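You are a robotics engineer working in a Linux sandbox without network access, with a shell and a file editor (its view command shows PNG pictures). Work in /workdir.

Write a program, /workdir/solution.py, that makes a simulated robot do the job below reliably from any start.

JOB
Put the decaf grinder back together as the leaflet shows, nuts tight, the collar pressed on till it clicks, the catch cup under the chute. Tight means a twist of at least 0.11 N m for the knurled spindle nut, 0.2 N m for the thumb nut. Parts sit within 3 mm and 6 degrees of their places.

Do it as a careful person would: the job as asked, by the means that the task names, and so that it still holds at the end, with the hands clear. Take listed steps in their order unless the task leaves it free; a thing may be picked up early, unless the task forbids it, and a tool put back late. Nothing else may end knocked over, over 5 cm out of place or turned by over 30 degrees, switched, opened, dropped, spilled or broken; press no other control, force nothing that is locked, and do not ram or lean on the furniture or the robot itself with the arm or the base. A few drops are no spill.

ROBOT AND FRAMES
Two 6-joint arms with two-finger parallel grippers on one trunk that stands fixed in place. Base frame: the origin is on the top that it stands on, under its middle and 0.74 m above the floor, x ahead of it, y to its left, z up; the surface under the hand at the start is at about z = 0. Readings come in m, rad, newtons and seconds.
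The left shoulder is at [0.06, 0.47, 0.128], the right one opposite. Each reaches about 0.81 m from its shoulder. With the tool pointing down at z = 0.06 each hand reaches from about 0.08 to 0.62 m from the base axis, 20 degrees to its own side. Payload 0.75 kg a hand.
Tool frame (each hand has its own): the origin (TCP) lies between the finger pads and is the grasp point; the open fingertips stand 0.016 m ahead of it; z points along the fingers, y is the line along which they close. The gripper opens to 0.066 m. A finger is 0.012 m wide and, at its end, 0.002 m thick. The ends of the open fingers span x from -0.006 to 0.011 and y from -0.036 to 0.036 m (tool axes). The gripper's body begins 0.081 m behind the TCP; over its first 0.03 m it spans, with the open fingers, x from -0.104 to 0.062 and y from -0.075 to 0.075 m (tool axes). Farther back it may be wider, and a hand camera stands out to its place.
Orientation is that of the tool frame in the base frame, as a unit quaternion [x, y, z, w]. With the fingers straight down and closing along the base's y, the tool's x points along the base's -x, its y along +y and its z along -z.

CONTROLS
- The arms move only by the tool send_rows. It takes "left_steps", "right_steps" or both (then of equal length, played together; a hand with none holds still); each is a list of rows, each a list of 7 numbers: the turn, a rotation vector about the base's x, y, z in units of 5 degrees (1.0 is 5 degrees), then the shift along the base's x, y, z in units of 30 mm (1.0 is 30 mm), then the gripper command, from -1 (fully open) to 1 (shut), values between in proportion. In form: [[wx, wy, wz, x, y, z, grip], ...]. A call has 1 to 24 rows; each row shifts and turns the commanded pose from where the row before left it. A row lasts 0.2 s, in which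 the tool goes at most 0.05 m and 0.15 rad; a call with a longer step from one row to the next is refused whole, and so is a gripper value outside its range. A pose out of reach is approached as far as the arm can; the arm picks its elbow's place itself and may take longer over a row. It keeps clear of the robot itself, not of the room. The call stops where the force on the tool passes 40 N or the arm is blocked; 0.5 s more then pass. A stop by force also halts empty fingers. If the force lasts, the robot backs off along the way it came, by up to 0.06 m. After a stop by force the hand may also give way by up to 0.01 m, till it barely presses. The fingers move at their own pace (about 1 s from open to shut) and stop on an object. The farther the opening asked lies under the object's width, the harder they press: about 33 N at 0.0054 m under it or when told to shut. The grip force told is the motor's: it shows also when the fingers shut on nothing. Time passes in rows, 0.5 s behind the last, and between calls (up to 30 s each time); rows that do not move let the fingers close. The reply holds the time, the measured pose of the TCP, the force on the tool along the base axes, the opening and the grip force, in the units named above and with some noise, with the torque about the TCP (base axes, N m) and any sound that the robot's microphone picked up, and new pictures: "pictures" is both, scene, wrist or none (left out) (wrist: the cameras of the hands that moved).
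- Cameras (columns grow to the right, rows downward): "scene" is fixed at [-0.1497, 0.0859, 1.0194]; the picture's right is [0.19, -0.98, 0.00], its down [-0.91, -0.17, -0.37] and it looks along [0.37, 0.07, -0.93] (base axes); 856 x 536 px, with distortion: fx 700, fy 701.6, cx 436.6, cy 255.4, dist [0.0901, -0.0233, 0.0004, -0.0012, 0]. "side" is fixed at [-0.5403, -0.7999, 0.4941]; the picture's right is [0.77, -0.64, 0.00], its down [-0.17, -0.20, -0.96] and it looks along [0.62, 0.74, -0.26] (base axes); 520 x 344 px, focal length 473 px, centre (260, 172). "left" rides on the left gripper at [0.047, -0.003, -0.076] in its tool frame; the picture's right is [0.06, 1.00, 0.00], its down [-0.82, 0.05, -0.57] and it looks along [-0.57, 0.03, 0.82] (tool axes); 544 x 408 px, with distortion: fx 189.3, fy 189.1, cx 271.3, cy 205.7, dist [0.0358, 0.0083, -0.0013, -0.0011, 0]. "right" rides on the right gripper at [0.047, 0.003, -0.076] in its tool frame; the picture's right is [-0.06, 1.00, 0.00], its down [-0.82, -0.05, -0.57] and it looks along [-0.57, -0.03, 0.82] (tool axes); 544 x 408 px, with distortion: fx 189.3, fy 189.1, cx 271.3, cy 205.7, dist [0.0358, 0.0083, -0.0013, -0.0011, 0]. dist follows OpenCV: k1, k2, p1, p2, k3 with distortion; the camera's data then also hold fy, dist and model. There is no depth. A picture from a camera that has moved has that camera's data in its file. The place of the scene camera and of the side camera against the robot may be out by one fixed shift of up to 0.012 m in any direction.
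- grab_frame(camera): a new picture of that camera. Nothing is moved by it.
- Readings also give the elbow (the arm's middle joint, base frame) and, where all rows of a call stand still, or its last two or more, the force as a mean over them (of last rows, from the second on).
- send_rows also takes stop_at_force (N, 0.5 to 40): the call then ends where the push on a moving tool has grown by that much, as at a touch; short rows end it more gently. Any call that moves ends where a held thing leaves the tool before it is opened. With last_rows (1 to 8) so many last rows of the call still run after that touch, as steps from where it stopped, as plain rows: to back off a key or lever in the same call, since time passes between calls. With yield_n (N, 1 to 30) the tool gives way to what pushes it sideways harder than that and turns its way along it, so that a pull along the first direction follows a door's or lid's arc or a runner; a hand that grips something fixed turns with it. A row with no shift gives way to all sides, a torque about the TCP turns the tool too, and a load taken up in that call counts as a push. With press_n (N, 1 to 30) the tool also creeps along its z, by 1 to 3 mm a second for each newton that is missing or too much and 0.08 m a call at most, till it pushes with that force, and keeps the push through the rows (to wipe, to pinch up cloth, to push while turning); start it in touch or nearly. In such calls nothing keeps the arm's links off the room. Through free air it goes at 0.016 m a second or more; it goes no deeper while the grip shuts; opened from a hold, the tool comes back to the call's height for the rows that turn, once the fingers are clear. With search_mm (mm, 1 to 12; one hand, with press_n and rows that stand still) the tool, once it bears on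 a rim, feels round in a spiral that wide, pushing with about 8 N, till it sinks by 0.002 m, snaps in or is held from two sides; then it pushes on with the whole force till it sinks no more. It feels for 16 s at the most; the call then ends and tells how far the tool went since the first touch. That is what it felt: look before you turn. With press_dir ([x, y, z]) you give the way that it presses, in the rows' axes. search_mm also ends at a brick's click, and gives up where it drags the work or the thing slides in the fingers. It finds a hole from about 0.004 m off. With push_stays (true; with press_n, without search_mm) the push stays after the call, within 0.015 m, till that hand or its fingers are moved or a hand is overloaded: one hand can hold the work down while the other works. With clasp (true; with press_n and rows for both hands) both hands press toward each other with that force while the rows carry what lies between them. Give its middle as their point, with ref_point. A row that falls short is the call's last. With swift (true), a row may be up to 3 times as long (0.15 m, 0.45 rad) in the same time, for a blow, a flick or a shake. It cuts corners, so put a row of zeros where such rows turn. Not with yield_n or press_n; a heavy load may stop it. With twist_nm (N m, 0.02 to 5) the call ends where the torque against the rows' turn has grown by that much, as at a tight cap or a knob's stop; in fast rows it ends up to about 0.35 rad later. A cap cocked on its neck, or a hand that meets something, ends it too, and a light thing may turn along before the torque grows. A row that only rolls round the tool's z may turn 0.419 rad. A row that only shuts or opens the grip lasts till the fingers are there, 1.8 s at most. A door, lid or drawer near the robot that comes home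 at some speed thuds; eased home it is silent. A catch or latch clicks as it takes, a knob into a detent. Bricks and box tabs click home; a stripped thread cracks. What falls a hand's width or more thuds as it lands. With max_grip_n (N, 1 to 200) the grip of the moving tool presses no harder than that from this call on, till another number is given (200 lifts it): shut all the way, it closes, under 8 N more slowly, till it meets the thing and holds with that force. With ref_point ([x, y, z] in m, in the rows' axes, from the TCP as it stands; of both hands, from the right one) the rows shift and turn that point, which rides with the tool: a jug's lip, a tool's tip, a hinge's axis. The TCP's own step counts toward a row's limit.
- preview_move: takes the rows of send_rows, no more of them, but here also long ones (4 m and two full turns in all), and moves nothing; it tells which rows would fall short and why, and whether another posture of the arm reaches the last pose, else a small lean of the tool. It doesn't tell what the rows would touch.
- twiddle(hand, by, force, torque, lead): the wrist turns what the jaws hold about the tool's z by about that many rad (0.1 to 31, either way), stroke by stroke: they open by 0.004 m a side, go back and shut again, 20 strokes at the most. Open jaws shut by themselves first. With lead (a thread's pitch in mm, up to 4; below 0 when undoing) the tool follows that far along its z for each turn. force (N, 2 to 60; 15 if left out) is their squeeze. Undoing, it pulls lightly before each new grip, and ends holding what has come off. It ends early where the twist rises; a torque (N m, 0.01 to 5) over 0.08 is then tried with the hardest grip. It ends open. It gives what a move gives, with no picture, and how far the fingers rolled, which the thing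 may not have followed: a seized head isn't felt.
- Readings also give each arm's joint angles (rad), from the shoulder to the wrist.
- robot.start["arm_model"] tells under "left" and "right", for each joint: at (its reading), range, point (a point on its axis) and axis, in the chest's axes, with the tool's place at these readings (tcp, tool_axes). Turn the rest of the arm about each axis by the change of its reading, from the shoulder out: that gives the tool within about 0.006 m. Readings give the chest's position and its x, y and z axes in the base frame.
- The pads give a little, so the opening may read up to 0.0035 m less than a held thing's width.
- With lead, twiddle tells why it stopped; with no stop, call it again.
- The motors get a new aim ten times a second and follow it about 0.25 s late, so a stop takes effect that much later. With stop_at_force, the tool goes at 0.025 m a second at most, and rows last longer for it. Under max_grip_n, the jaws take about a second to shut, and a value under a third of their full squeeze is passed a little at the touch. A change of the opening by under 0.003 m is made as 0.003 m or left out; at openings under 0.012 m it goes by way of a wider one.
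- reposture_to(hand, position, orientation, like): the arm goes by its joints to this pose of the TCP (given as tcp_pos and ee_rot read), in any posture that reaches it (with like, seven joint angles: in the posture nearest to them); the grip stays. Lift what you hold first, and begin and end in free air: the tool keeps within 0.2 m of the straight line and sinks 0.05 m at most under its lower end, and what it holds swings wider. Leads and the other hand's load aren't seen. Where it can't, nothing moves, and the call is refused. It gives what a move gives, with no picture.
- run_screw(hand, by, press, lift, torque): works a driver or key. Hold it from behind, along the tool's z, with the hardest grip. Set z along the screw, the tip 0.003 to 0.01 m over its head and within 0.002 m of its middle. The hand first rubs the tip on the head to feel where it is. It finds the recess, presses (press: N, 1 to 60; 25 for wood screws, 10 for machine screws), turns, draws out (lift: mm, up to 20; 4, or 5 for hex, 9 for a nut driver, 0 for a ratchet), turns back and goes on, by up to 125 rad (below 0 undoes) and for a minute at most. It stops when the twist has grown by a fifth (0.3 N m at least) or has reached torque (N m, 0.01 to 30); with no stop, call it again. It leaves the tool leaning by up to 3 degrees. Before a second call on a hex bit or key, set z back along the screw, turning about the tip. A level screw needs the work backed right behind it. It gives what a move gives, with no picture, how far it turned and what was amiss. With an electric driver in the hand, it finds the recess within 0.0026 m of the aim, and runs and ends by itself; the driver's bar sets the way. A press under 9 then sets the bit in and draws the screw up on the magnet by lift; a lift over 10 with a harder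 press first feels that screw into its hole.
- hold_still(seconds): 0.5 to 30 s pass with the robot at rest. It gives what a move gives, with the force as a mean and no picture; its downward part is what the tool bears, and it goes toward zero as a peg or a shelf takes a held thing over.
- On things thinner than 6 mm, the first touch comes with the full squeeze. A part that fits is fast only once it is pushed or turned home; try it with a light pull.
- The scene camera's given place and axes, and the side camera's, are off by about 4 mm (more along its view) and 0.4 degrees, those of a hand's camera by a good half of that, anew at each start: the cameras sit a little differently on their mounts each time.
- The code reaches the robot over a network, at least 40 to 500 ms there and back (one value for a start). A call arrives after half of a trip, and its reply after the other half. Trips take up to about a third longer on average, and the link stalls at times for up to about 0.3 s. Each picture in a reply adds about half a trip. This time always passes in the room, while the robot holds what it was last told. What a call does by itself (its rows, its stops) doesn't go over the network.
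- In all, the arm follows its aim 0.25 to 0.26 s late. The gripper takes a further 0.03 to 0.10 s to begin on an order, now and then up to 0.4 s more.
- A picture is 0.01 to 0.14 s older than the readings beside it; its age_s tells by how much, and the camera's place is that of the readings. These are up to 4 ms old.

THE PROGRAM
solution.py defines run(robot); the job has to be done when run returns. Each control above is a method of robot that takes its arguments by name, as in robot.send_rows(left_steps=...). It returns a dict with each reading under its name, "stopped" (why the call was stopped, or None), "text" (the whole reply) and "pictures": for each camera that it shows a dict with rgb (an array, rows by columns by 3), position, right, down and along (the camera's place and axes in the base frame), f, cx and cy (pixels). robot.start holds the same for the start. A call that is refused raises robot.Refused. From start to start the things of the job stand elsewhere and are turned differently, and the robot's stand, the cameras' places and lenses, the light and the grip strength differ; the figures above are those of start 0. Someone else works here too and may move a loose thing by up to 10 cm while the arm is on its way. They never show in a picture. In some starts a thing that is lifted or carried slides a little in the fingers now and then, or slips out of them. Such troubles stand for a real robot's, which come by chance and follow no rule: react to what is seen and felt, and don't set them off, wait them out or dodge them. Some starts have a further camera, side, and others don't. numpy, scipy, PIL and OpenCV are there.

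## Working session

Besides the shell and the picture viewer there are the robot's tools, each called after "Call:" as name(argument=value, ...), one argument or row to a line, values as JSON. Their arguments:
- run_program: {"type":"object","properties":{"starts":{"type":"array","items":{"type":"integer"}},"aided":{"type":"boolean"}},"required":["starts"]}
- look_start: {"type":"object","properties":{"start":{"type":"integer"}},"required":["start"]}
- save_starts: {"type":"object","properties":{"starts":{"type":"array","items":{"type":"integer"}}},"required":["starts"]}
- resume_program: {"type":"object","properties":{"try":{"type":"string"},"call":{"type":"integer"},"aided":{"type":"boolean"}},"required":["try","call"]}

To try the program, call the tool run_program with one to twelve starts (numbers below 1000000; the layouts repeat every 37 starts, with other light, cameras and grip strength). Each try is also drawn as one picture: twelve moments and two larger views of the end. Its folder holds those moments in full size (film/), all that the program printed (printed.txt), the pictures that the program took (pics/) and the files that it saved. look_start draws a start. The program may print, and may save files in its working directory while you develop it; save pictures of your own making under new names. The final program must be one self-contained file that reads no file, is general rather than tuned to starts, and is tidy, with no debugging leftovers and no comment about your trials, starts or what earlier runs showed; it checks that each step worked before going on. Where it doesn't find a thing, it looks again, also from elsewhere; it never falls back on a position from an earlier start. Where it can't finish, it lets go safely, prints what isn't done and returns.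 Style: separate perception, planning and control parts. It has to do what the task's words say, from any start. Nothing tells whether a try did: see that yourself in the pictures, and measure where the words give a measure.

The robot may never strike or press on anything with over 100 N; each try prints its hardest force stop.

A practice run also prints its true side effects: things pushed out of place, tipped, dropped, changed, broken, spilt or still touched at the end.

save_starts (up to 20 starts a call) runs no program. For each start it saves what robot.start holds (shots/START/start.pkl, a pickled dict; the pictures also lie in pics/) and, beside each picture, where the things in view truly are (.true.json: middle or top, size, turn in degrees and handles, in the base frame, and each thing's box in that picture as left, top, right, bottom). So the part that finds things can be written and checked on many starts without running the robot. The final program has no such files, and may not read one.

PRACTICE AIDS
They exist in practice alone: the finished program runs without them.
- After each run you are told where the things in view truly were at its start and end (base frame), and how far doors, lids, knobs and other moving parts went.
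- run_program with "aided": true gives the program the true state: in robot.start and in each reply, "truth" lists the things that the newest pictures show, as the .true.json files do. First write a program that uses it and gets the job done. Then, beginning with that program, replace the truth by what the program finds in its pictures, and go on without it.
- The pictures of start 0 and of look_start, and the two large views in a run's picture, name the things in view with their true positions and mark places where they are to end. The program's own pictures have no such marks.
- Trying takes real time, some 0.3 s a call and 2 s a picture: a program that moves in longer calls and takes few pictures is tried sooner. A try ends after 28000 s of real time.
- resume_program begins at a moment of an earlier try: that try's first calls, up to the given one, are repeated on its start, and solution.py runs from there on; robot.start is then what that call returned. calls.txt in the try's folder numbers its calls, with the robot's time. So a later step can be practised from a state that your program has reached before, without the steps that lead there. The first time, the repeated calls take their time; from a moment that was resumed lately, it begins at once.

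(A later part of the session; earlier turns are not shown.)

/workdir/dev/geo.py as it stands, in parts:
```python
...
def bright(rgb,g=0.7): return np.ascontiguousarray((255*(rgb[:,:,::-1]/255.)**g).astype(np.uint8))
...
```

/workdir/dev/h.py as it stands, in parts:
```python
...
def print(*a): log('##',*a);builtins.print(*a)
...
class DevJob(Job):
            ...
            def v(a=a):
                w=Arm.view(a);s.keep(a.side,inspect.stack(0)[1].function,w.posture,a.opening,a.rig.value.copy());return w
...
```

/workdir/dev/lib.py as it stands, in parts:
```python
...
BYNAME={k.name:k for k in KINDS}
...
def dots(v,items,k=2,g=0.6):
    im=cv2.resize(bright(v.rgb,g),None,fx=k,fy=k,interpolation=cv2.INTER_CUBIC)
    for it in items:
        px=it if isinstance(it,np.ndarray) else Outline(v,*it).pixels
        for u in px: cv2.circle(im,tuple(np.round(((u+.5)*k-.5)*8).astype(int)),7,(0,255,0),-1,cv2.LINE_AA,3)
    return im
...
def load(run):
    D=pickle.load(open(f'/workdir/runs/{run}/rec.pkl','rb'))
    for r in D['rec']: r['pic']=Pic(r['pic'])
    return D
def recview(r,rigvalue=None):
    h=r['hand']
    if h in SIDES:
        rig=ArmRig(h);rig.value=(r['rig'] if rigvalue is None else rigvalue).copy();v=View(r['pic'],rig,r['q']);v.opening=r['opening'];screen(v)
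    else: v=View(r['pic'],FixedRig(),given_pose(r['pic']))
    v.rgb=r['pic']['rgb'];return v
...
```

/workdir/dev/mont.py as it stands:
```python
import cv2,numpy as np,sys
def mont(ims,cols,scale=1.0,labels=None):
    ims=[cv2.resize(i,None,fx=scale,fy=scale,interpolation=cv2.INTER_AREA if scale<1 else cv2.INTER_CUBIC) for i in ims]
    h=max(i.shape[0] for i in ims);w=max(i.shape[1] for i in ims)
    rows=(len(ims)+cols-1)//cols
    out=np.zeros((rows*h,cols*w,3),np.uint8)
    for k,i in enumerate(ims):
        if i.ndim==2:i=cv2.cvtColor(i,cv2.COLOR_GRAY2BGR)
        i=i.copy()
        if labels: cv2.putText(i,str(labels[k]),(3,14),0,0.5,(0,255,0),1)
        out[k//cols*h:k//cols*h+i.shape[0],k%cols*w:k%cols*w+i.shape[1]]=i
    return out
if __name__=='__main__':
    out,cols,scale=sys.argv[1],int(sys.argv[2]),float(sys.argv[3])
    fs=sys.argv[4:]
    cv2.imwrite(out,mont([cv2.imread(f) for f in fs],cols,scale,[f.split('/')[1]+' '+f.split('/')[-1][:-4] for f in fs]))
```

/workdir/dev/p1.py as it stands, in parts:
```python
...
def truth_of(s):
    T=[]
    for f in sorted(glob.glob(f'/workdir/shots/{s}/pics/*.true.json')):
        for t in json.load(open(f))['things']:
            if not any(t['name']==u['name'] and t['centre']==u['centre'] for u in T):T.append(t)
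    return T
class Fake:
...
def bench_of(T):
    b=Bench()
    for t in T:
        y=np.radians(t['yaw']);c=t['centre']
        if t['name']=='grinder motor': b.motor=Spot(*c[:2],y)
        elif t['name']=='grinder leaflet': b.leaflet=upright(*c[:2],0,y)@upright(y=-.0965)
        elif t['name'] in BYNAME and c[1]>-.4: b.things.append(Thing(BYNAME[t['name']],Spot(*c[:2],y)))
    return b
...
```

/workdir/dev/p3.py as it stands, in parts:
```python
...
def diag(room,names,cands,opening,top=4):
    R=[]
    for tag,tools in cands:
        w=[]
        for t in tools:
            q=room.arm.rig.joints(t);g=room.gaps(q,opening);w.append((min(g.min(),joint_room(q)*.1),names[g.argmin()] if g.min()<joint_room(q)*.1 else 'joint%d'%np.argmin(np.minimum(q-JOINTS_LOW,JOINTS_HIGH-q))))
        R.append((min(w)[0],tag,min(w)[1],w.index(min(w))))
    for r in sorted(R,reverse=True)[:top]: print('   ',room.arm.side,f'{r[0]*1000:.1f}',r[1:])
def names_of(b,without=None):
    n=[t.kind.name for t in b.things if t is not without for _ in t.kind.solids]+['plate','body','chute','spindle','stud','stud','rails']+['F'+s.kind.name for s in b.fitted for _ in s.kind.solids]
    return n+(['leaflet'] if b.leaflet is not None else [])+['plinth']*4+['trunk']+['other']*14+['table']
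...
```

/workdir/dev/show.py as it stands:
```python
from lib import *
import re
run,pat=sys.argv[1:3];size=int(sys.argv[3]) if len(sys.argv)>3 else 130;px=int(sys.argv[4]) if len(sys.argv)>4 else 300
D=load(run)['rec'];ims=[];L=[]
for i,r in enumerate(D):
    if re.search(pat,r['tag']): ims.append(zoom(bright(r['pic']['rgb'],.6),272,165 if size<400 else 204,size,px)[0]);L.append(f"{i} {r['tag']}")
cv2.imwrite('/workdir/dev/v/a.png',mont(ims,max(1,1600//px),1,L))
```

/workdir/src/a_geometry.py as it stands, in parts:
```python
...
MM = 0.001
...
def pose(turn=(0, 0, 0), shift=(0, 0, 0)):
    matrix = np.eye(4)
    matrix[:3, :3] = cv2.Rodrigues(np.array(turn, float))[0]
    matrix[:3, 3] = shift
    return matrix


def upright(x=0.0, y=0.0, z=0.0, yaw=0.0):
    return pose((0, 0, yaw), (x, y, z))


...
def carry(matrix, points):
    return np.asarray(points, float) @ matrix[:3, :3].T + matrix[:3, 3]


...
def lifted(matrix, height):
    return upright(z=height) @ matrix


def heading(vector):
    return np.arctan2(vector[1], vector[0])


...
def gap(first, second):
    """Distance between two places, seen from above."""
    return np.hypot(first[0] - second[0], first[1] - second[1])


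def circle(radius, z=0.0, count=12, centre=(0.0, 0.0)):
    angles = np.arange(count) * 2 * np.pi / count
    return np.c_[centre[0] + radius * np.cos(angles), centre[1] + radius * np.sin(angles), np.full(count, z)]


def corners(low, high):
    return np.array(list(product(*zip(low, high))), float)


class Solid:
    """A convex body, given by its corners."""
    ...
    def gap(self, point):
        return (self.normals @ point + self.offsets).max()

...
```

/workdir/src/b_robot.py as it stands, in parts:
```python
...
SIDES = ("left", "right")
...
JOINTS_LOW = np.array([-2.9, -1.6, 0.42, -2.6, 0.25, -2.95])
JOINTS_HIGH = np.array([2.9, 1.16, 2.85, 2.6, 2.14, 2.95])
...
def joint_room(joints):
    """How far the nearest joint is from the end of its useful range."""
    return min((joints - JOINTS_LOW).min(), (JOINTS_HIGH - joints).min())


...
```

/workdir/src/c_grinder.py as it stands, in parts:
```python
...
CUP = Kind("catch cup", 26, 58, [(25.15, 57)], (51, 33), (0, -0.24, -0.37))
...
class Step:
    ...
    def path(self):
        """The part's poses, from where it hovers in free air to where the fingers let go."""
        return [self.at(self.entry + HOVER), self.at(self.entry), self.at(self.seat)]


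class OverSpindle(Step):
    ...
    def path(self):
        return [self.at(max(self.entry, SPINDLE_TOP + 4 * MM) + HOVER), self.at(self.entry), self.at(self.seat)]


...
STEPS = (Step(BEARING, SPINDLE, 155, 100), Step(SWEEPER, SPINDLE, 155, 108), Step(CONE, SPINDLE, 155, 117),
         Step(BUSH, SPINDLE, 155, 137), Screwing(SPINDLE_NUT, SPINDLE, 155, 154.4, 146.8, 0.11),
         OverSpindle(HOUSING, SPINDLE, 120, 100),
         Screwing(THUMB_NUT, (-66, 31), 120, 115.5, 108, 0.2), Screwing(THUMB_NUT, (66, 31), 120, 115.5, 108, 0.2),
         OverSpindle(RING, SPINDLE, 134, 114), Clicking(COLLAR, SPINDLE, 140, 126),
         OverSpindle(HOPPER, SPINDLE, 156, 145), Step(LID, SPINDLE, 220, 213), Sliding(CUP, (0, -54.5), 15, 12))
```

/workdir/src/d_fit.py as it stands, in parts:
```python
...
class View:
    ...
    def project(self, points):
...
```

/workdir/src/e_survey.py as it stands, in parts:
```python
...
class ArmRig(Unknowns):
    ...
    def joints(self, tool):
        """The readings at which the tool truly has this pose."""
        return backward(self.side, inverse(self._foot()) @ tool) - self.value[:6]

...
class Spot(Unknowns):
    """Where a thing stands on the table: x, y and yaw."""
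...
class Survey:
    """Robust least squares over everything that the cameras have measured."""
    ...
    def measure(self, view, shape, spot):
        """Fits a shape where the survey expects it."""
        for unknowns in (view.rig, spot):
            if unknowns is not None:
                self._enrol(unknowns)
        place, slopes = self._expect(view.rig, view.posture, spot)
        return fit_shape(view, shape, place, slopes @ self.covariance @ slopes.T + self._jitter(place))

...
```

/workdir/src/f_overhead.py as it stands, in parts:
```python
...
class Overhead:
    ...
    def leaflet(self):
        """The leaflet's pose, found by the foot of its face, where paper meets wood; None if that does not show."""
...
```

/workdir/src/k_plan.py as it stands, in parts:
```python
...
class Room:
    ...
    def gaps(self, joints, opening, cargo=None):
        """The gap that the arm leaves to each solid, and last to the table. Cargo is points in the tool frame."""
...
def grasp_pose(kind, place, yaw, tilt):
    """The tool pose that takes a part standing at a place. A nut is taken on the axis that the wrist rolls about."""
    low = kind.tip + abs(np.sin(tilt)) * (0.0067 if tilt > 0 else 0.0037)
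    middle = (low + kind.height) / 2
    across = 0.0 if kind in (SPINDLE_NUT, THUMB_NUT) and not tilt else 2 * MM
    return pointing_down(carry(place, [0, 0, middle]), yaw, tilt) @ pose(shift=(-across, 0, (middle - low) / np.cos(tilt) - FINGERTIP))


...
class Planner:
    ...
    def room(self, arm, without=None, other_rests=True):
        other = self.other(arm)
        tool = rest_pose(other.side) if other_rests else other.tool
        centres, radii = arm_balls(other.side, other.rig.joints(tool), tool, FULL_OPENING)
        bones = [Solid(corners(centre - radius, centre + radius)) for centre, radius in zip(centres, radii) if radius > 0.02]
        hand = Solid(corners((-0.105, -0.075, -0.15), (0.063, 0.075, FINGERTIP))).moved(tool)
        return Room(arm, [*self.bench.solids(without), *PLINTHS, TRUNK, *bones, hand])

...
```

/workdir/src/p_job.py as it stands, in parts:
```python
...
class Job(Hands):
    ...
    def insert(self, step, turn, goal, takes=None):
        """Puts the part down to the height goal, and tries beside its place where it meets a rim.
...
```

```bash
cd /workdir/dev; cat > /tmp/a.py <<'E'
import sys;sys.path.insert(0,'/workdir/dev')
from p1 import *
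for s in range(37):
    T=truth_of(s);b=bench_of(T)
    c=carry(b.motor.pose(),[0,-.0545,0])
    print(s,(b.motor.value[:2]*1000).round(),round(np.degrees(b.motor.value[2])),'cup',(c[:2]*1000).round(),'leaf',None if b.leaflet is None else ((b.leaflet[:2,3]*1000).round(),round(np.degrees(heading(b.leaflet[:,0])))),len(b.things))
E
python3 /tmp/a.py; ls /workdir/shots/7/pics /workdir/pics | head -30
```

```text
0 [324. 170.] -90 cup [270. 170.] leaf (array([478., 284.]), -90) 13
1 [392. 181.] -94 cup [338. 185.] leaf (array([522., 290.]), -90) 13
2 [342. 158.] -90 cup [288. 158.] leaf (array([516., 364.]), -90) 13
3 [380. 175.] -87 cup [326. 172.] leaf (array([529., 289.]), -91) 13
4 [376. 157.] -104 cup [323. 170.] leaf (array([519., 302.]), -92) 13
5 [387. 181.] -89 cup [333. 180.] leaf None 13
6 [395. 170.] -91 cup [341. 171.] leaf (array([532., 293.]), -89) 13
7 [414. 125.] 89 cup [468. 124.] leaf (array([534., 261.]), -90) 13
8 [341. 187.] -98 cup [287. 195.] leaf (array([470., 297.]), -89) 13
9 [313. 128.] -6 cup [307.  74.] leaf None 13
10 [386. 152.] 95 cup [440. 157.] leaf (array([518., 271.]), -89) 13
11 [324. 210.] 161 cup [342. 262.] leaf None 13
12 [333. 283.] 97 cup [387. 290.] leaf None 13
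13 [365.  67.] -92 cup [311.  69.] leaf (array([518., 191.]), -90) 13
14 [384. 152.] -91 cup [330. 153.] leaf (array([502., 329.]), -92) 13
15 [391.  74.] 109 cup [443.  92.] leaf None 13
16 [202.  55.] -88 cup [148.  53.] leaf (array([510., 310.]), -93) 13
17 [357. 177.] 85 cup [411. 172.] leaf (array([506., 244.]), -90) 13
18 [319. 118.] -93 cup [265. 121.] leaf (array([461., 273.]), -93) 13
19 [337. 214.] -87 cup [283. 211.] leaf (array([469., 335.]), -88) 13
20 [380. 182.] -94 cup [326. 186.] leaf (array([521., 268.]), -88) 13
21 [399. 188.] -85 cup [345. 183.] leaf None 13
22 [310. 128.] -5 cup [305.  74.] leaf None 13
23 [398. 170.] -92 cup [344. 172.] leaf None 13
24 [387. 161.] -104 cup [334. 174.] leaf (array([534., 302.]), -90) 13
25 [340. 217.] -91 cup [286. 218.] leaf (array([476., 293.]), -87) 12
26 [309. 172.] -92 cup [255. 174.] leaf (array([476., 282.]), -92) 13
27 [371. 183.] 82 cup [425. 175.] leaf (array([519., 282.]), -94) 13
28 [367. 137.] -88 cup [313. 135.] leaf (array([509., 309.]), -89) 13
29 [407. 235.] -92 cup [353. 237.] leaf None 13
30 [312. 180.] 10 cup [321. 126.] leaf None 13
31 [391. 152.] -5 cup [386.  98.] leaf (array([533., 319.]), -91) 13
32 [382. 188.] 178 cup [384. 242.] leaf (array([520., 374.]), -88) 13
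33 [378. 172.] -19 cup [360. 120.] leaf (array([522., 252.]), -91) 13
34 [369. 150.] -84 cup [315. 144.] leaf None 13
35 [387.  97.] -93 cup [333. 100.] leaf (array([507., 308.]), -89) 13
36 [390.  95.] 85 cup [444.  90.] leaf (array([527., 255.]), -89) 12
/workdir/pics:

/workdir/shots/7/pics:
000_left.json
000_left.png
000_left.true.json
000_right.json
000_right.png
000_right.true.json
000_scene.json
000_scene.png
000_scene.true.json
000_side.json
000_side.png
000_side.true.json
```

```bash
cd /workdir/dev; cat > p4.py <<'E'
from p3 import *
import sys
def rounded(low,high,r):
    low,high=np.array(low)+r,np.array(high)-r
    dirs=np.array([d for d in product((-1,0,1),repeat=3) if any(d)],float);dirs/=np.linalg.norm(dirs,axis=1)[:,None]
    return Solid((corners(low,high)[:,None]+1.08*r*dirs[None]).reshape(-1,3))
for s in (7,36,10,16,27):
  for tip,wid in ((33,61),(43,61),(43,56),(47,56)):
    CUP.tip=tip*MM
    b=bench_of(truth_of(s));b.things=[];b.fitted=list(STEPS[:-1]);arms={h:Fake(h) for h in SIDES};P=Planner(b,arms);st=STEPS[-1];print(s,tip,wid)
    for h in (SIDES if s==16 else SIDES[:1]):
        path=[b.motor.pose()@p for p in st.path()]
        diag(P.room(arms[h]),names_of(b),[((round(y,2),round(t,2)),[grasp_pose(CUP,p,y+b.motor.value[2],t) for p in path]) for y in np.arange(-np.pi,np.pi,.1) for t in np.arange(-.9,1.2,.1)],wid*MM,3)
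E
time python3 p4.py
```

```text
7 33 61
    left -6.9 ((np.float64(2.56), np.float64(0.5)), 'body', 2)
    left -7.2 ((np.float64(-0.64), np.float64(-0.3)), 'body', 2)
    left -7.9 ((np.float64(2.66), np.float64(0.6)), 'leaflet', 1)
7 43 61
    left -4.3 ((np.float64(2.66), np.float64(0.6)), 'leaflet', 1)
    left -4.4 ((np.float64(2.56), np.float64(0.5)), 'body', 2)
    left -4.5 ((np.float64(2.66), np.float64(0.5)), 'body', 2)
7 43 56
    left -3.3 ((np.float64(2.56), np.float64(0.5)), 'body', 2)
    left -4.2 ((np.float64(2.86), np.float64(0.6)), 'body', 2)
    left -4.2 ((np.float64(2.76), np.float64(0.6)), 'body', 2)
7 47 56
    left -1.8 ((np.float64(2.66), np.float64(0.5)), 'body', 2)
    left -2.5 ((np.float64(2.76), np.float64(0.6)), 'body', 2)
    left -2.8 ((np.float64(2.56), np.float64(0.5)), 'joint2', 0)
36 33 61
    left -4.4 ((np.float64(2.56), np.float64(0.7)), 'body', 2)
    left -5.6 ((np.float64(2.56), np.float64(0.6)), 'body', 2)
    left -5.9 ((np.float64(2.66), np.float64(0.8)), 'body', 2)
36 43 61
    left -2.1 ((np.float64(2.56), np.float64(0.7)), 'body', 2)
    left -3.5 ((np.float64(2.66), np.float64(0.8)), 'body', 2)
    left -3.7 ((np.float64(2.56), np.float64(0.6)), 'joint2', 0)
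36 43 56
    left 0.0 ((np.float64(2.56), np.float64(0.7)), 'body', 2)
    left -1.6 ((np.float64(2.66), np.float64(0.8)), 'leaflet', 1)
    left -2.6 ((np.float64(2.66), np.float64(0.7)), 'body', 2)
36 47 56
    left -0.4 ((np.float64(2.66), np.float64(0.7)), 'body', 2)
    left -0.6 ((np.float64(2.66), np.float64(0.8)), 'leaflet', 1)
    left -0.8 ((np.float64(2.66), np.float64(0.6)), 'body', 2)
10 33 61
    left 2.2 ((np.float64(2.06), np.float64(0.6)), 'leaflet', 1)
    left 1.0 ((np.float64(2.16), np.float64(0.6)), 'leaflet', 1)
    left 0.4 ((np.float64(2.26), np.float64(0.6)), 'leaflet', 1)
10 43 61
    left 3.7 ((np.float64(2.16), np.float64(0.6)), 'leaflet', 1)
    left 3.2 ((np.float64(2.26), np.float64(0.6)), 'leaflet', 1)
    left 2.3 ((np.float64(2.36), np.float64(0.6)), 'body', 2)
10 43 56
    left 3.8 ((np.float64(2.36), np.float64(0.6)), 'leaflet', 1)
    left 3.7 ((np.float64(2.16), np.float64(0.6)), 'leaflet', 1)
    left 3.2 ((np.float64(2.26), np.float64(0.6)), 'leaflet', 1)
10 47 56
    left 5.0 ((np.float64(2.36), np.float64(0.6)), 'leaflet', 1)
    left 4.7 ((np.float64(2.16), np.float64(0.6)), 'leaflet', 1)
    left 4.4 ((np.float64(2.26), np.float64(0.6)), 'leaflet', 1)
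16 33 61
    left -4.2 ((np.float64(0.56), np.float64(1.0)), 'trunk', 0)
    left -4.6 ((np.float64(0.56), np.float64(1.1)), 'body', 2)
    left -5.4 ((np.float64(0.56), np.float64(0.9)), 'trunk', 0)
    right -7.2 ((np.float64(2.26), np.float64(0.1)), 'Fbean hopper', 2)
    right -10.3 ((np.float64(2.36), np.float64(0.1)), 'Fgrind collar', 2)
    right -11.5 ((np.float64(-1.84), np.float64(-0.1)), 'trunk', 0)
16 43 61
    left 0.6 ((np.float64(0.56), np.float64(1.1)), 'body', 2)
    left -1.5 ((np.float64(0.46), np.float64(1.1)), 'body', 2)
    left -1.8 ((np.float64(-2.64), np.float64(-0.9)), 'body', 2)
    right -7.1 ((np.float64(2.26), np.float64(0.1)), 'Fbean hopper', 2)
    right -8.3 ((np.float64(2.36), np.float64(0.1)), 'body', 2)
    right -9.4 ((np.float64(2.26), np.float64(-0.0)), 'Fknobbed lid', 2)
16 43 56
    left 2.4 ((np.float64(0.56), np.float64(1.1)), 'trunk', 0)
    left 0.7 ((np.float64(0.46), np.float64(1.1)), 'body', 2)
    left 0.1 ((np.float64(0.46), np.float64(1.0)), 'body', 2)
    right -6.5 ((np.float64(2.36), np.float64(0.1)), 'body', 2)
    right -7.1 ((np.float64(2.26), np.float64(0.1)), 'Fbean hopper', 2)
    right -9.4 ((np.float64(2.26), np.float64(-0.0)), 'Fknobbed lid', 2)
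16 47 56
    left 1.9 ((np.float64(0.56), np.float64(1.1)), 'chute', 2)
    left 0.2 ((np.float64(-2.64), np.float64(-0.9)), 'chute', 1)
    left 0.0 ((np.float64(0.56), np.float64(1.0)), 'trunk', 0)
    right -5.9 ((np.float64(2.36), np.float64(0.1)), 'Fbean hopper', 2)
    right -7.1 ((np.float64(2.26), np.float64(0.1)), 'Fbean hopper', 2)
    right -9.4 ((np.float64(2.26), np.float64(-0.0)), 'Fknobbed lid', 2)
27 33 61
    left 5.9 ((np.float64(2.16), np.float64(0.6)), 'Fknobbed lid', 2)
    left 2.6 ((np.float64(2.26), np.float64(0.6)), 'body', 2)
    left 2.1 ((np.float64(2.06), np.float64(0.6)), 'joint4', 0)
27 43 61
    left 6.6 ((np.float64(2.16), np.float64(0.6)), 'joint4', 0)
    left 5.8 ((np.float64(2.26), np.float64(0.6)), 'body', 2)
    left 2.3 ((np.float64(2.36), np.float64(0.6)), 'body', 2)
27 43 56
    left 7.4 ((np.float64(2.26), np.float64(0.6)), 'body', 2)
    left 6.6 ((np.float64(2.16), np.float64(0.6)), 'joint4', 0)
    left 4.1 ((np.float64(2.36), np.float64(0.6)), 'body', 2)
27 47 56
    left 8.5 ((np.float64(2.26), np.float64(0.6)), 'chute', 2)
    left 5.1 ((np.float64(2.36), np.float64(0.6)), 'body', 2)
    left 4.2 ((np.float64(2.16), np.float64(0.6)), 'joint4', 0)
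real	2m35.478s
user	4m14.724s
sys	0m51.736s
```

View /workdir/shots/7/pics/000_scene.png

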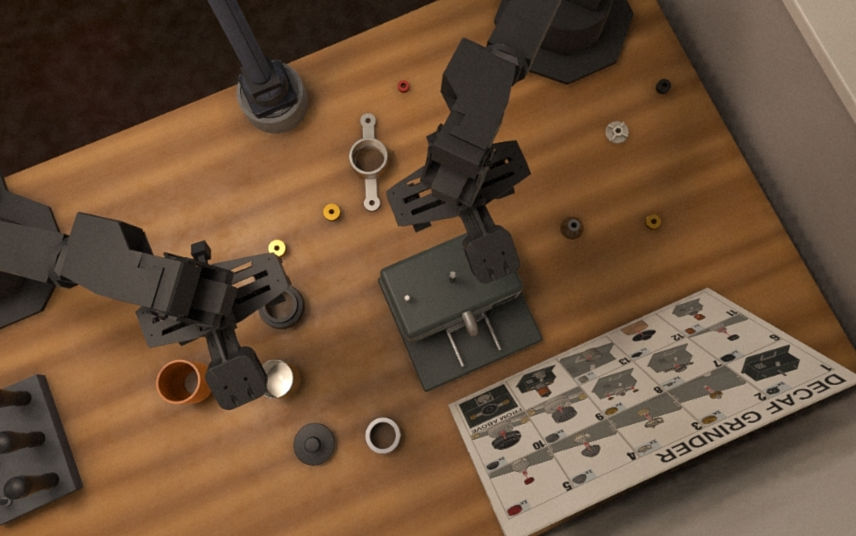

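```bash
cd /workdir/dev; export OMP_NUM_THREADS=1 OPENBLAS_NUM_THREADS=1; cat > p5.py <<'E'
from p3 import *
for s in (7,36,16):
    CUP.tip=43*MM
    b=bench_of(truth_of(s));b.things=[];b.fitted=list(STEPS[:-1]);arms={h:Fake(h) for h in SIDES};P=Planner(b,arms);st=STEPS[-1];print(s)
    h='left' if s!=16 else 'right';room=P.room(arms[h]);names=names_of(b)
    path=[b.motor.pose()@p for p in st.path()]
    for y in (1.2,1.57,1.9,2.2,-1.57,-1.0):
      for t in ((-.3,-.15,0,.2) if y>0 else (0,.2,.4)):
        out={}
        for k,p in enumerate(path):
            q=room.arm.rig.joints(grasp_pose(CUP,p,y+b.motor.value[2],t));g=room.gaps(q,.056)
            for i in np.flatnonzero(g<.004): out[names[i]]=min(out.get(names[i],9),round(g[i]*1000))
            if joint_room(q)<0: out['j%d_%d'%(np.argmin(np.minimum(q-JOINTS_LOW,JOINTS_HIGH-q)),k)]=round(float(joint_room(q)),2)
        print('  ',y,t,out)
E
python3 p5.py
```

```text
7
   1.2 -0.3 {'Fbean hopper': -35, 'Fknobbed lid': -41, 'spindle': -4, 'stud': 4, 'Fcone burr': -6, 'Fred bush': -7, 'Fknurled spindle nut': -6, 'Fburr housing': -5, 'Fthumb nut': 2, 'Fring burr': -12, 'Fgrind collar': -22, 'body': -5}
   1.2 -0.15 {'Fknobbed lid': -20, 'spindle': -2, 'Fred bush': -1, 'Fknurled spindle nut': -8, 'Fring burr': -1, 'Fgrind collar': -13, 'Fbean hopper': -29, 'body': -1, 'Fcone burr': 4}
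   1.2 0 {'j2_0': -0.22, 'Fknurled spindle nut': 0, 'Fgrind collar': 1, 'Fbean hopper': -28, 'Fknobbed lid': -18, 'body': 2}
   1.2 0.2 {'j2_0': -0.22, 'Fbean hopper': -29, 'Fknobbed lid': -19, 'j2_1': -0.22}
   1.57 -0.3 {'Fbean hopper': -43, 'Fknobbed lid': -50, 'spindle': -2, 'Fcone burr': -8, 'Fred bush': -7, 'Fknurled spindle nut': -6, 'Fburr housing': -10, 'Fring burr': -13, 'Fgrind collar': -22, 'body': 2}
   1.57 -0.15 {'Fknobbed lid': -25, 'spindle': -2, 'Fred bush': -3, 'Fknurled spindle nut': -9, 'Fring burr': 1, 'Fgrind collar': -13, 'Fbean hopper': -23}
   1.57 0 {'j2_0': -0.22, 'Fknurled spindle nut': 0, 'Fgrind collar': 3, 'Fbean hopper': -26, 'Fknobbed lid': -18}
   1.57 0.2 {'j2_0': -0.22, 'Fbean hopper': -27, 'Fknobbed lid': -19, 'j2_1': -0.17}
   1.9 -0.3 {'Fbean hopper': -37, 'Fknobbed lid': -43, 'spindle': -7, 'stud': 4, 'Fcone burr': -8, 'Fred bush': -7, 'Fknurled spindle nut': -7, 'Fburr housing': -8, 'Fthumb nut': 2, 'Fring burr': -13, 'Fgrind collar': -22, 'body': -5}
   1.9 -0.15 {'Fknobbed lid': -21, 'spindle': -4, 'Fred bush': -1, 'Fknurled spindle nut': -11, 'Fring burr': -1, 'Fgrind collar': -13, 'Fbean hopper': -30, 'body': -1}
   1.9 0 {'j2_0': -0.22, 'Fknurled spindle nut': 0, 'Fgrind collar': 2, 'Fbean hopper': -28, 'Fknobbed lid': -18, 'body': 2}
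   1.9 0.2 {'j2_0': -0.22, 'Fbean hopper': -31, 'Fknobbed lid': -19}
   2.2 -0.3 {'Fknobbed lid': -27, 'chute': -5, 'stud': 4, 'Fcone burr': -5, 'Fburr housing': -3, 'Fthumb nut': 2, 'Fring burr': -10, 'Fgrind collar': -20, 'Fbean hopper': -27, 'body': -10, 'spindle': -3, 'Fred bush': -7, 'Fknurled spindle nut': -9}
   2.2 -0.15 {'Fknobbed lid': -17, 'chute': -1, 'Fgrind collar': -15, 'Fbean hopper': -24, 'body': -8, 'Fcone burr': 4, 'Fred bush': 2, 'Fknurled spindle nut': -1, 'Fring burr': -1}
   2.2 0 {'j2_0': -0.22, 'chute': 2, 'Fgrind collar': -9, 'Fknobbed lid': -12, 'body': -5, 'Fbean hopper': -11}
   2.2 0.2 {'j2_0': -0.22, 'body': 0, 'Fbean hopper': -11, 'Fknobbed lid': -11}
   -1.57 0 {'j2_0': -0.22, 'Fknobbed lid': -12, 'Fcone burr': 2, 'Fburr housing': -1, 'Fring burr': -5, 'Fgrind collar': -14, 'Fbean hopper': -10}
   -1.57 0.2 {'Fbean hopper': -28, 'Fknobbed lid': -30, 'Fburr housing': -13, 'Fgrind collar': -21, 'spindle': -2, 'Fsweeper': 4, 'Fcone burr': -11, 'Fred bush': -5, 'Fknurled spindle nut': -9, 'Fring burr': -18}
   -1.57 0.4 {'Fbean hopper': -54, 'Fknobbed lid': -54, 'spindle': -4, 'Fsweeper': -11, 'Fcone burr': -15, 'Fred bush': -2, 'Fknurled spindle nut': -6, 'Fburr housing': -20, 'Fring burr': -19, 'Fgrind collar': -21, 'body': 3, 'Fbrass bearing': -2}
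   -1.0 0 {'j2_0': -0.22, 'Fknobbed lid': -11, 'body': -1, 'Fcone burr': 2, 'Fburr housing': -1, 'Fring burr': -5, 'Fgrind collar': -13, 'Fbean hopper': -10}
   -1.0 0.2 {'chute': 0, 'Fgrind collar': -16, 'Fbean hopper': -26, 'Fknobbed lid': -20, 'body': -5, 'Fsweeper': 4, 'Fcone burr': 0, 'Fred bush': 4, 'Fknurled spindle nut': -1, 'Fburr housing': -11, 'Fring burr': -7}
   -1.0 0.4 {'Fbean hopper': -33, 'Fknobbed lid': -33, 'chute': -3, 'Fcone burr': -9, 'Fred bush': -5, 'Fknurled spindle nut': -12, 'Fburr housing': -11, 'Fring burr': -14, 'Fgrind collar': -21, 'body': -9, 'spindle': -6, 'Fsweeper': 0, 'Fthumb nut': -3}
36
   1.2 -0.3 {'Fbean hopper': -35, 'Fknobbed lid': -41, 'spindle': -4, 'stud': 4, 'Fcone burr': -6, 'Fred bush': -7, 'Fknurled spindle nut': -6, 'Fburr housing': -5, 'Fthumb nut': 2, 'Fring burr': -12, 'Fgrind collar': -22, 'body': -5}
   1.2 -0.15 {'Fknobbed lid': -20, 'spindle': -2, 'Fred bush': -1, 'Fknurled spindle nut': -8, 'Fring burr': -1, 'Fgrind collar': -13, 'Fbean hopper': -29, 'body': -1, 'Fcone burr': 4}
   1.2 0 {'j2_0': -0.22, 'Fknurled spindle nut': 0, 'Fgrind collar': 1, 'Fbean hopper': -28, 'Fknobbed lid': -18, 'body': 2}
   1.2 0.2 {'j2_0': -0.22, 'Fbean hopper': -29, 'Fknobbed lid': -19, 'j2_1': -0.22}
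   1.57 -0.3 {'Fbean hopper': -43, 'Fknobbed lid': -50, 'spindle': -2, 'Fcone burr': -8, 'Fred bush': -7, 'Fknurled spindle nut': -6, 'Fburr housing': -10, 'Fring burr': -13, 'Fgrind collar': -22, 'body': 2}
   1.57 -0.15 {'Fknobbed lid': -25, 'spindle': -2, 'Fred bush': -3, 'Fknurled spindle nut': -9, 'Fring burr': 1, 'Fgrind collar': -13, 'Fbean hopper': -23}
   1.57 0 {'j2_0': -0.22, 'Fknurled spindle nut': 0, 'Fgrind collar': 3, 'Fbean hopper': -26, 'Fknobbed lid': -18}
   1.57 0.2 {'j2_0': -0.22, 'Fbean hopper': -27, 'Fknobbed lid': -19, 'j2_1': -0.22}
   1.9 -0.3 {'Fbean hopper': -37, 'Fknobbed lid': -43, 'spindle': -7, 'stud': 4, 'Fcone burr': -8, 'Fred bush': -7, 'Fknurled spindle nut': -7, 'Fburr housing': -8, 'Fthumb nut': 2, 'Fring burr': -13, 'Fgrind collar': -22, 'body': -5}
   1.9 -0.15 {'Fknobbed lid': -21, 'spindle': -4, 'Fred bush': -1, 'Fknurled spindle nut': -11, 'Fring burr': -1, 'Fgrind collar': -13, 'Fbean hopper': -30, 'body': -1}
   1.9 0 {'j2_0': -0.22, 'Fknurled spindle nut': 0, 'Fgrind collar': 2, 'Fbean hopper': -28, 'Fknobbed lid': -18, 'body': 2}
   1.9 0.2 {'j2_0': -0.22, 'Fbean hopper': -31, 'Fknobbed lid': -19}
   2.2 -0.3 {'Fknobbed lid': -27, 'chute': -5, 'stud': 4, 'Fcone burr': -5, 'Fburr housing': -3, 'Fthumb nut': 2, 'Fring burr': -10, 'Fgrind collar': -20, 'Fbean hopper': -27, 'body': -10, 'spindle': -3, 'Fred bush': -7, 'Fknurled spindle nut': -9}
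   2.2 -0.15 {'Fknobbed lid': -17, 'j2_0': -0.09, 'chute': -1, 'Fgrind collar': -15, 'Fbean hopper': -24, 'body': -8, 'Fcone burr': 4, 'Fred bush': 2, 'Fknurled spindle nut': -1, 'Fring burr': -1}
   2.2 0 {'j2_0': -0.22, 'chute': 2, 'Fgrind collar': -9, 'Fknobbed lid': -12, 'body': -5, 'Fbean hopper': -11}
   2.2 0.2 {'j2_0': -0.22, 'body': 0, 'Fbean hopper': -11, 'Fknobbed lid': -11}
   -1.57 0 {'j2_0': -0.22, 'Fknobbed lid': -12, 'Fcone burr': 2, 'Fburr housing': -1, 'Fring burr': -5, 'Fgrind collar': -14, 'Fbean hopper': -10}
   -1.57 0.2 {'Fbean hopper': -28, 'Fknobbed lid': -30, 'Fburr housing': -13, 'Fgrind collar': -21, 'spindle': -2, 'Fsweeper': 4, 'Fcone burr': -11, 'Fred bush': -5, 'Fknurled spindle nut': -9, 'Fring burr': -18}
   -1.57 0.4 {'Fbean hopper': -54, 'Fknobbed lid': -54, 'spindle': -4, 'Fsweeper': -11, 'Fcone burr': -15, 'Fred bush': -2, 'Fknurled spindle nut': -6, 'Fburr housing': -20, 'Fring burr': -19, 'Fgrind collar': -21, 'body': 3, 'Fbrass bearing': -2}
   -1.0 0 {'j2_0': -0.22, 'Fknobbed lid': -12, 'body': -1, 'Fcone burr': 2, 'Fburr housing': -1, 'Fring burr': -5, 'Fgrind collar': -13, 'Fbean hopper': -10}
   -1.0 0.2 {'chute': 0, 'Fgrind collar': -16, 'Fbean hopper': -26, 'Fknobbed lid': -20, 'body': -5, 'Fsweeper': 4, 'Fcone burr': 0, 'Fred bush': 4, 'Fknurled spindle nut': -1, 'Fburr housing': -11, 'Fring burr': -7}
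   -1.0 0.4 {'Fbean hopper': -33, 'Fknobbed lid': -33, 'chute': -3, 'Fcone burr': -9, 'Fred bush': -5, 'Fknurled spindle nut': -12, 'Fburr housing': -11, 'Fring burr': -14, 'Fgrind collar': -21, 'body': -9, 'spindle': -6, 'Fsweeper': 0, 'Fthumb nut': -3}
16
   1.2 -0.3 {'Fbean hopper': -35, 'Fknobbed lid': -41, 'spindle': -4, 'stud': 4, 'Fcone burr': -6, 'Fred bush': -7, 'Fknurled spindle nut': -6, 'Fburr housing': -5, 'Fthumb nut': 2, 'Fring burr': -12, 'Fgrind collar': -22, 'body': -5}
   1.2 -0.15 {'Fknobbed lid': -20, 'spindle': -2, 'Fred bush': -1, 'Fknurled spindle nut': -8, 'Fring burr': -1, 'Fgrind collar': -13, 'Fbean hopper': -29, 'body': -1, 'Fcone burr': 4}
   1.2 0 {'trunk': 0, 'Fknurled spindle nut': 0, 'Fgrind collar': 1, 'Fbean hopper': -28, 'Fknobbed lid': -18, 'body': 2}
   1.2 0.2 {'trunk': -29, 'Fbean hopper': -29, 'Fknobbed lid': -19}
   1.57 -0.3 {'Fbean hopper': -43, 'Fknobbed lid': -50, 'spindle': -2, 'Fcone burr': -8, 'Fred bush': -7, 'Fknurled spindle nut': -6, 'Fburr housing': -10, 'Fring burr': -13, 'Fgrind collar': -22, 'body': 2}
   1.57 -0.15 {'Fknobbed lid': -25, 'spindle': -2, 'Fred bush': -3, 'Fknurled spindle nut': -9, 'Fring burr': 1, 'Fgrind collar': -13, 'Fbean hopper': -23}
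   1.57 0 {'Fknurled spindle nut': 0, 'Fgrind collar': 3, 'Fbean hopper': -26, 'Fknobbed lid': -18}
   1.57 0.2 {'trunk': -24, 'Fbean hopper': -27, 'Fknobbed lid': -19}
   1.9 -0.3 {'Fbean hopper': -37, 'Fknobbed lid': -43, 'j2_0': -0.22, 'spindle': -7, 'stud': 4, 'Fcone burr': -8, 'Fred bush': -7, 'Fknurled spindle nut': -7, 'Fburr housing': -8, 'Fthumb nut': 2, 'Fring burr': -13, 'Fgrind collar': -22, 'body': -5}
   1.9 -0.15 {'Fknobbed lid': -21, 'spindle': -4, 'Fred bush': -1, 'Fknurled spindle nut': -11, 'Fring burr': -1, 'Fgrind collar': -13, 'Fbean hopper': -30, 'body': -1}
   1.9 0 {'Fknurled spindle nut': 0, 'Fgrind collar': 2, 'Fbean hopper': -28, 'Fknobbed lid': -18, 'body': 2}
   1.9 0.2 {'trunk': -25, 'Fbean hopper': -31, 'Fknobbed lid': -19}
   2.2 -0.3 {'Fbean hopper': -27, 'Fknobbed lid': -28, 'j2_0': -0.22, 'chute': -5, 'stud': 4, 'Fcone burr': -5, 'Fburr housing': -3, 'Fthumb nut': 2, 'Fring burr': -10, 'Fgrind collar': -20, 'body': -10, 'spindle': -3, 'Fred bush': -7, 'Fknurled spindle nut': -9}
   2.2 -0.15 {'Fknobbed lid': -17, 'chute': -1, 'Fgrind collar': -15, 'Fbean hopper': -24, 'body': -8, 'Fcone burr': 4, 'Fred bush': 2, 'Fknurled spindle nut': -1, 'Fring burr': -1}
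   2.2 0 {'chute': 2, 'Fgrind collar': -9, 'body': -5, 'Fbean hopper': -11, 'Fknobbed lid': -12}
   2.2 0.2 {'trunk': -18, 'body': 0, 'Fbean hopper': -11, 'Fknobbed lid': -11}
   -1.57 0 {'trunk': -35, 'Fcone burr': 2, 'Fburr housing': -1, 'Fring burr': -5, 'Fgrind collar': -14, 'Fbean hopper': -10}
   -1.57 0.2 {'Fbean hopper': -28, 'Fknobbed lid': -30, 'trunk': -19, 'Fburr housing': -13, 'Fgrind collar': -21, 'spindle': -2, 'Fsweeper': 4, 'Fcone burr': -11, 'Fred bush': -5, 'Fknurled spindle nut': -9, 'Fring burr': -18}
   -1.57 0.4 {'Fbean hopper': -54, 'Fknobbed lid': -54, 'spindle': -4, 'Fsweeper': -11, 'Fcone burr': -15, 'Fred bush': -2, 'Fknurled spindle nut': -6, 'Fburr housing': -20, 'Fring burr': -19, 'Fgrind collar': -21, 'body': 3, 'Fbrass bearing': -2}
   -1.0 0 {'trunk': -40, 'body': -1, 'Fcone burr': 2, 'Fburr housing': -1, 'Fring burr': -5, 'Fgrind collar': -13, 'Fbean hopper': -10, 'Fknobbed lid': 0}
   -1.0 0.2 {'trunk': -18, 'j2_0': -0.06, 'chute': 0, 'Fgrind collar': -16, 'Fbean hopper': -26, 'Fknobbed lid': -20, 'body': -5, 'Fsweeper': 4, 'Fcone burr': 0, 'Fred bush': 4, 'Fknurled spindle nut': -1, 'Fburr housing': -11, 'Fring burr': -7}
   -1.0 0.4 {'Fbean hopper': -33, 'Fknobbed lid': -36, 'trunk': -4, 'j2_0': -0.22, 'chute': -3, 'Fcone burr': -9, 'Fred bush': -5, 'Fknurled spindle nut': -12, 'Fburr housing': -11, 'Fring burr': -14, 'Fgrind collar': -21, 'body': -9, 'spindle': -6, 'Fsweeper': 0, 'Fthumb nut': -3, 'j2_2': -0.04}
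```

```bash
cd /workdir/dev; export OMP_NUM_THREADS=1 OPENBLAS_NUM_THREADS=1; cat > p4.py <<'E'
from p3 import *
for s in (7,36,10,16,27,17,15,0,32):
    CUP.tip=45*MM
    b=bench_of(truth_of(s));b.things=[];b.fitted=list(STEPS[:-1]);arms={h:Fake(h) for h in SIDES};P=Planner(b,arms);st=STEPS[-1];print(s)
    for h in (SIDES if s==16 else SIDES[:1]):
        path=[b.motor.pose()@p for p in st.path()];path[0]=lifted(path[1],.03)
        diag(P.room(arms[h]),names_of(b),[((float(round(y,2)),float(round(t,2)),sg),[grasp_pose(CUP,p,y+b.motor.value[2],t)@upright(y=sg*.0248) for p in path]) for y in P.YAWS for t in np.arange(-.6,1.2,.2) for sg in (1,-1)],8*MM,3)
E
time python3 p4.py
```

```text
7
    left -0.6 ((-3.14, 0.6, 1), 'leaflet', 1)
    left -1.0 ((0.0, -0.4, -1), 'Fgrind collar', 2)
    left -1.9 ((-3.14, 0.4, 1), 'Fgrind collar', 2)
36
    left 2.8 ((-3.14, 0.6, 1), 'Fgrind collar', 2)
    left 2.8 ((2.88, 0.4, 1), 'Fbean hopper', 2)
    left 1.2 ((-0.26, -0.4, -1), 'Fgrind collar', 2)
10
    left 2.8 ((-3.14, 0.6, 1), 'Fgrind collar', 2)
    left 2.8 ((2.62, 0.4, 1), 'leaflet', 1)
    left 2.8 ((2.88, 0.4, 1), 'Fbean hopper', 2)
16
    left 2.8 ((0.0, 0.6, -1), 'Fgrind collar', 2)
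    left 1.9 ((0.26, 1.0, -1), 'joint3', 2)
    left -0.4 ((0.79, 1.0, 1), 'chute', 2)
    right -5.3 ((2.09, 0.0, 1), 'trunk', 1)
    right -7.5 ((2.88, -0.2, 1), 'trunk', 0)
    right -7.7 ((2.88, 0.6, -1), 'chute', 2)
27
    left 4.8 ((2.62, 0.4, 1), 'chute', 2)
    left 3.1 ((2.36, 0.4, 1), 'chute', 2)
    left 2.8 ((-3.14, 0.6, 1), 'Fgrind collar', 2)
17
    left 8.0 ((2.88, 0.6, 1), 'chute', 2)
    left 6.3 ((2.09, 0.6, 1), 'chute', 2)
    left 5.9 ((-0.52, -0.4, -1), 'chute', 2)
15
    left 13.3 ((2.62, 1.0, 1), 'chute', 2)
    left 10.7 ((2.36, 1.0, 1), 'chute', 2)
    left 10.7 ((2.36, 0.8, 1), 'chute', 2)
0
    left 13.3 ((2.62, 1.0, 1), 'chute', 2)
    left 10.7 ((2.36, 1.0, 1), 'chute', 2)
    left 10.7 ((0.79, 1.0, -1), 'chute', 2)
32
    left 13.3 ((0.52, 1.0, -1), 'chute', 2)
    left 10.7 ((2.36, 1.0, 1), 'chute', 2)
    left 10.7 ((0.79, 1.0, -1), 'chute', 2)
real	0m18.489s
user	0m15.119s
sys	0m3.335s
```

```bash
cd /workdir; python3 dev/show.py 030_start0 'cup' 200 320; python3 - <<'E'
import sys;sys.path.insert(0,'/workdir/dev')
from lib import *
for i,r in enumerate(load('030_start0')['rec']):
    if 'cup' in r['tag']: print(i,r['tag'],end='; ')
E
```

```text
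137 sight catch cup; 138 sight catch cup; 139 look_round catch cup; 140 look_round catch cup; 141 look_round catch cup; 142 look_round catch cup; 143 look_round catch cup; 144 look_round catch cup; 145 look_round catch cup; 146 look_round catch cup; 147 look_round catch cup; 148 look_round catch cup; 149 look_round catch cup; 150 look_round catch cup; 151 look_round catch cup; 152 look_round catch cup; 153 look_round catch cup; 154 look_round catch cup; 155 look_round catch cup; 156 look_round catch cup; 157 after catch cup; 158 sight catch cup; 159 sight catch cup; 160 look_at_load catch cup; 161 look_at_load catch cup; 162 look_at_load catch cup; 163 look_at_load catch cup; 164 check catch cup; 
```

```bash
cd /workdir; python3 - <<'E'
import sys;sys.path.insert(0,'/workdir/dev')
from lib import *
D=load('030_start0')['rec']
ims=[bright(D[i]['pic']['rgb'],.6) for i in (137,138,160,162,163,164)]
cv2.imwrite('dev/v/a.png',mont(ims,3,1,[str(i) for i in (137,138,160,162,163,164)]))
E
```

```text
(no output)
```

View /workdir/dev/v/a.png

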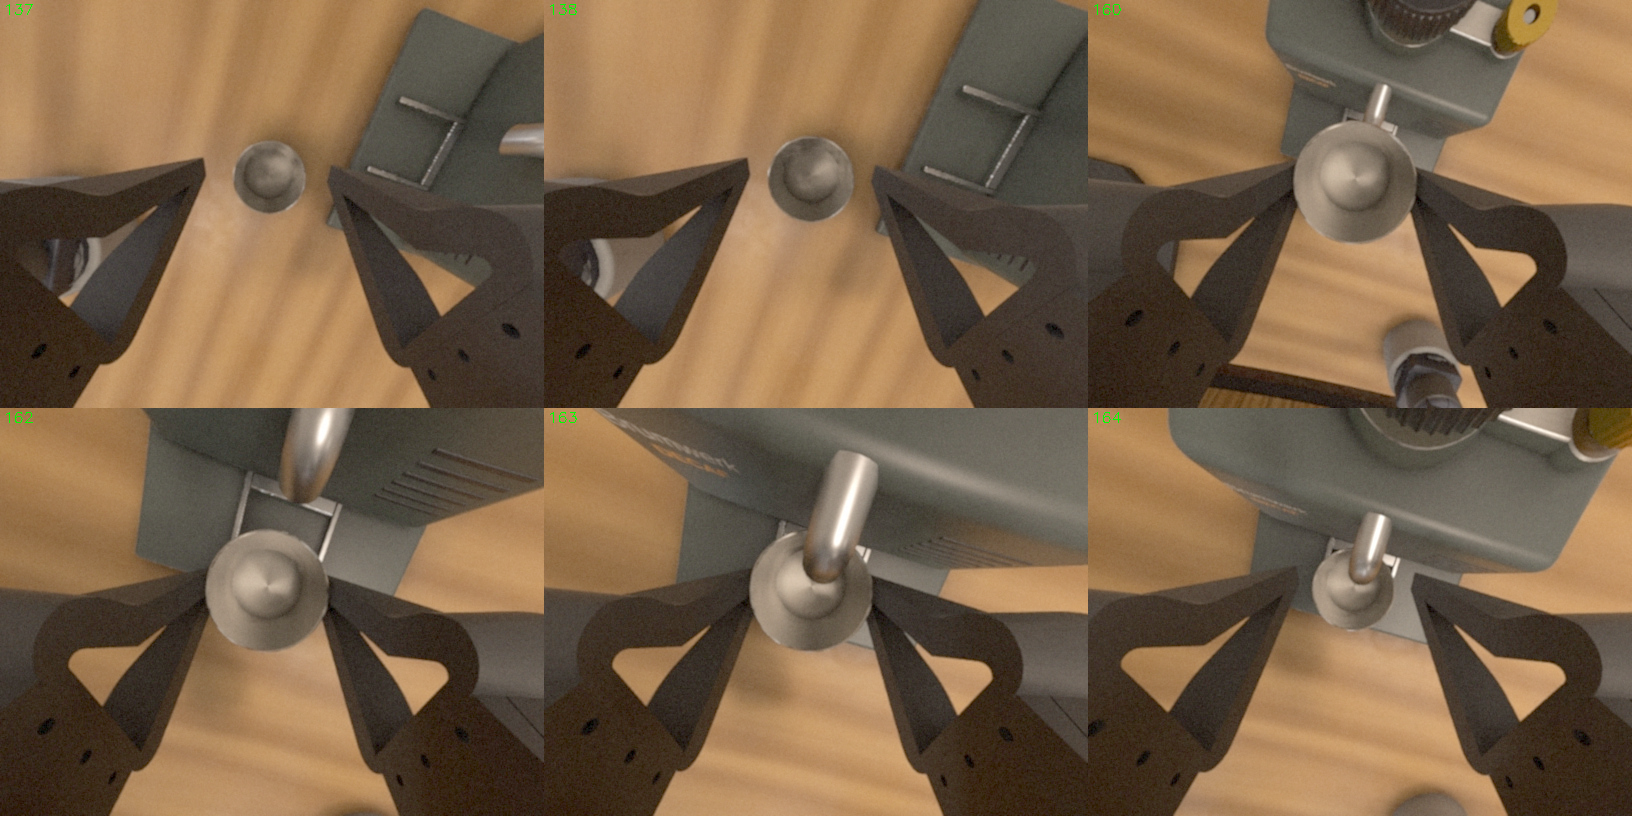

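```bash
cd /workdir/dev; export OMP_NUM_THREADS=1 OPENBLAS_NUM_THREADS=1; cat > s1.py <<'E'
from lib import *
import collections
Q=collections.defaultdict(list);E=collections.defaultdict(list)
for run in sys.argv[1:]:
    D=load(run)
    for i,r in enumerate(D['rec']):
        if not r['tag'].startswith('sight'):continue
        k=BYNAME[r['tag'][6:]];v=recview(r)
        if k.name not in r['truth']: continue
        tool=v.rig.tool(r['q']);t=min(r['truth'][k.name],key=lambda t:gap(t['centre'],tool[:3,3]))
        m=r['truth']['grinder motor'][0]
        off=r['motor'][:2]-np.array(m['centre'][:2])
        def best(p):
            S=Survey();v.rig.spread=v.rig.spread*0+1e-4
            return S.measure(v,k,Spot(*p,np.radians(t['yaw']),spread=.005,yaw_spread=.05))
        f=best(t['centre'][:2]+off);Q[k.name].append((round(f.quality,2),run[4:],i))
        E[k.name].append(max(best(t['centre'][:2]+off+d).quality for d in circle(2.2*k.radius+.005,count=2)[:,:2]))
for k in Q: print(k,len(Q[k]),'median %.2f'%np.median([q[0] for q in Q[k]]),[(float(a),b,c) for a,b,c in sorted(Q[k])[:3]],'empty',np.sort(E[k])[-3:])
E
python3 s1.py $(cd ../runs; ls -d 030*)
```

```text
brass bearing 16 median 0.72 [(0.6100000143051147, 'start5', 19), (0.6100000143051147, 'start6', 19), (0.6200000047683716, 'start2', 20)] empty [0.27 0.34 0.35]
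sweeper 21 median 0.91 [(0.7900000214576721, 'start8', 26), (0.8600000143051147, 'start1', 26), (0.8600000143051147, 'start3', 26)] empty [0.17 0.17 0.21]
cone burr 17 median 1.00 [(0.75, 'start0', 30), (0.7900000214576721, 'start0', 29), (0.800000011920929, 'start5', 31)] empty [0.34 0.34 0.52]
red bush 16 median 0.85 [(0.7099999785423279, 'start1', 37), (0.7200000286102295, 'start4', 56), (0.7400000095367432, 'start8', 36)] empty [0.27 0.31 0.32]
knurled spindle nut 18 median 0.73 [(0.4699999988079071, 'start3', 42), (0.49000000953674316, 'start8', 41), (0.5400000214576721, 'start3', 41)] empty [0.15 0.15 0.17]
burr housing 16 median 0.86 [(0.8199999928474426, 'start5', 50), (0.8299999833106995, 'start5', 49), (0.8299999833106995, 'start6', 50)] empty [0.21 0.23 0.24]
thumb nut 47 median 0.79 [(0.41999998688697815, 'start1', 67), (0.46000000834465027, 'start1', 68), (0.5299999713897705, 'start2', 88)] empty [0.14 0.16 0.19]
ring burr 23 median 0.90 [(0.8100000023841858, 'start5', 92), (0.8399999737739563, 'start0', 115), (0.8500000238418579, 'start0', 93)] empty [0.2  0.28 0.34]
grind collar 18 median 0.69 [(0.5400000214576721, 'start8', 77), (0.550000011920929, 'start6', 82), (0.5600000023841858, 'start6', 81)] empty [0.11 0.12 0.15]
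bean hopper 36 median 0.79 [(0.4099999964237213, 'start1', 108), (0.46000000834465027, 'start1', 88), (0.6800000071525574, 'start1', 132)] empty [0.21 0.24 0.24]
knobbed lid 24 median 0.64 [(0.5199999809265137, 'start8', 91), (0.5799999833106995, 'start4', 151), (0.5899999737739563, 'start0', 133)] empty [0.1  0.1  0.16]
catch cup 26 median 0.79 [(0.5600000023841858, 'start0', 138), (0.6499999761581421, 'start0', 158), (0.6700000166893005, 'start6', 176)] empty [0.21 0.25 0.3 ]
```

```bash
cd /workdir/dev; cat > s2.py <<'E'
from lib import *
ims=[];L=[]
for a in sys.argv[1:]:
    run,i=a.split(':');r=load(run)['rec'][int(i)];k=BYNAME[r['tag'].split(' ',1)[1]];v=recview(r)
    tool=v.rig.tool(r['q']);t=min(r['truth'][k.name],key=lambda t:gap(t['centre'],tool[:3,3]));m=r['truth']['grinder motor'][0];off=r['motor'][:2]-np.array(m['centre'][:2])
    v.rig.spread=v.rig.spread*0+1e-4;f=Survey().measure(v,k,Spot(*(t['centre'][:2]+off),np.radians(t['yaw']),spread=.005))
    u=v.project(carry(f.place,[0,0,k.height]));im=dots(v,[(k,f.place)],4);x,y=(u*4).astype(int);raw=dots(v,[],4)
    ims+=[raw[y-200:y+200,x-200:x+200],im[y-200:y+200,x-200:x+200]];L+=[a,f'{f.quality:.2f}']
cv2.imwrite('/workdir/dev/v/a.png',mont(ims,4,1,L))
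E
python3 s2.py 030_start1:108 030_start1:67 030_start3:42 030_start8:91
```

```text
(no output)
```

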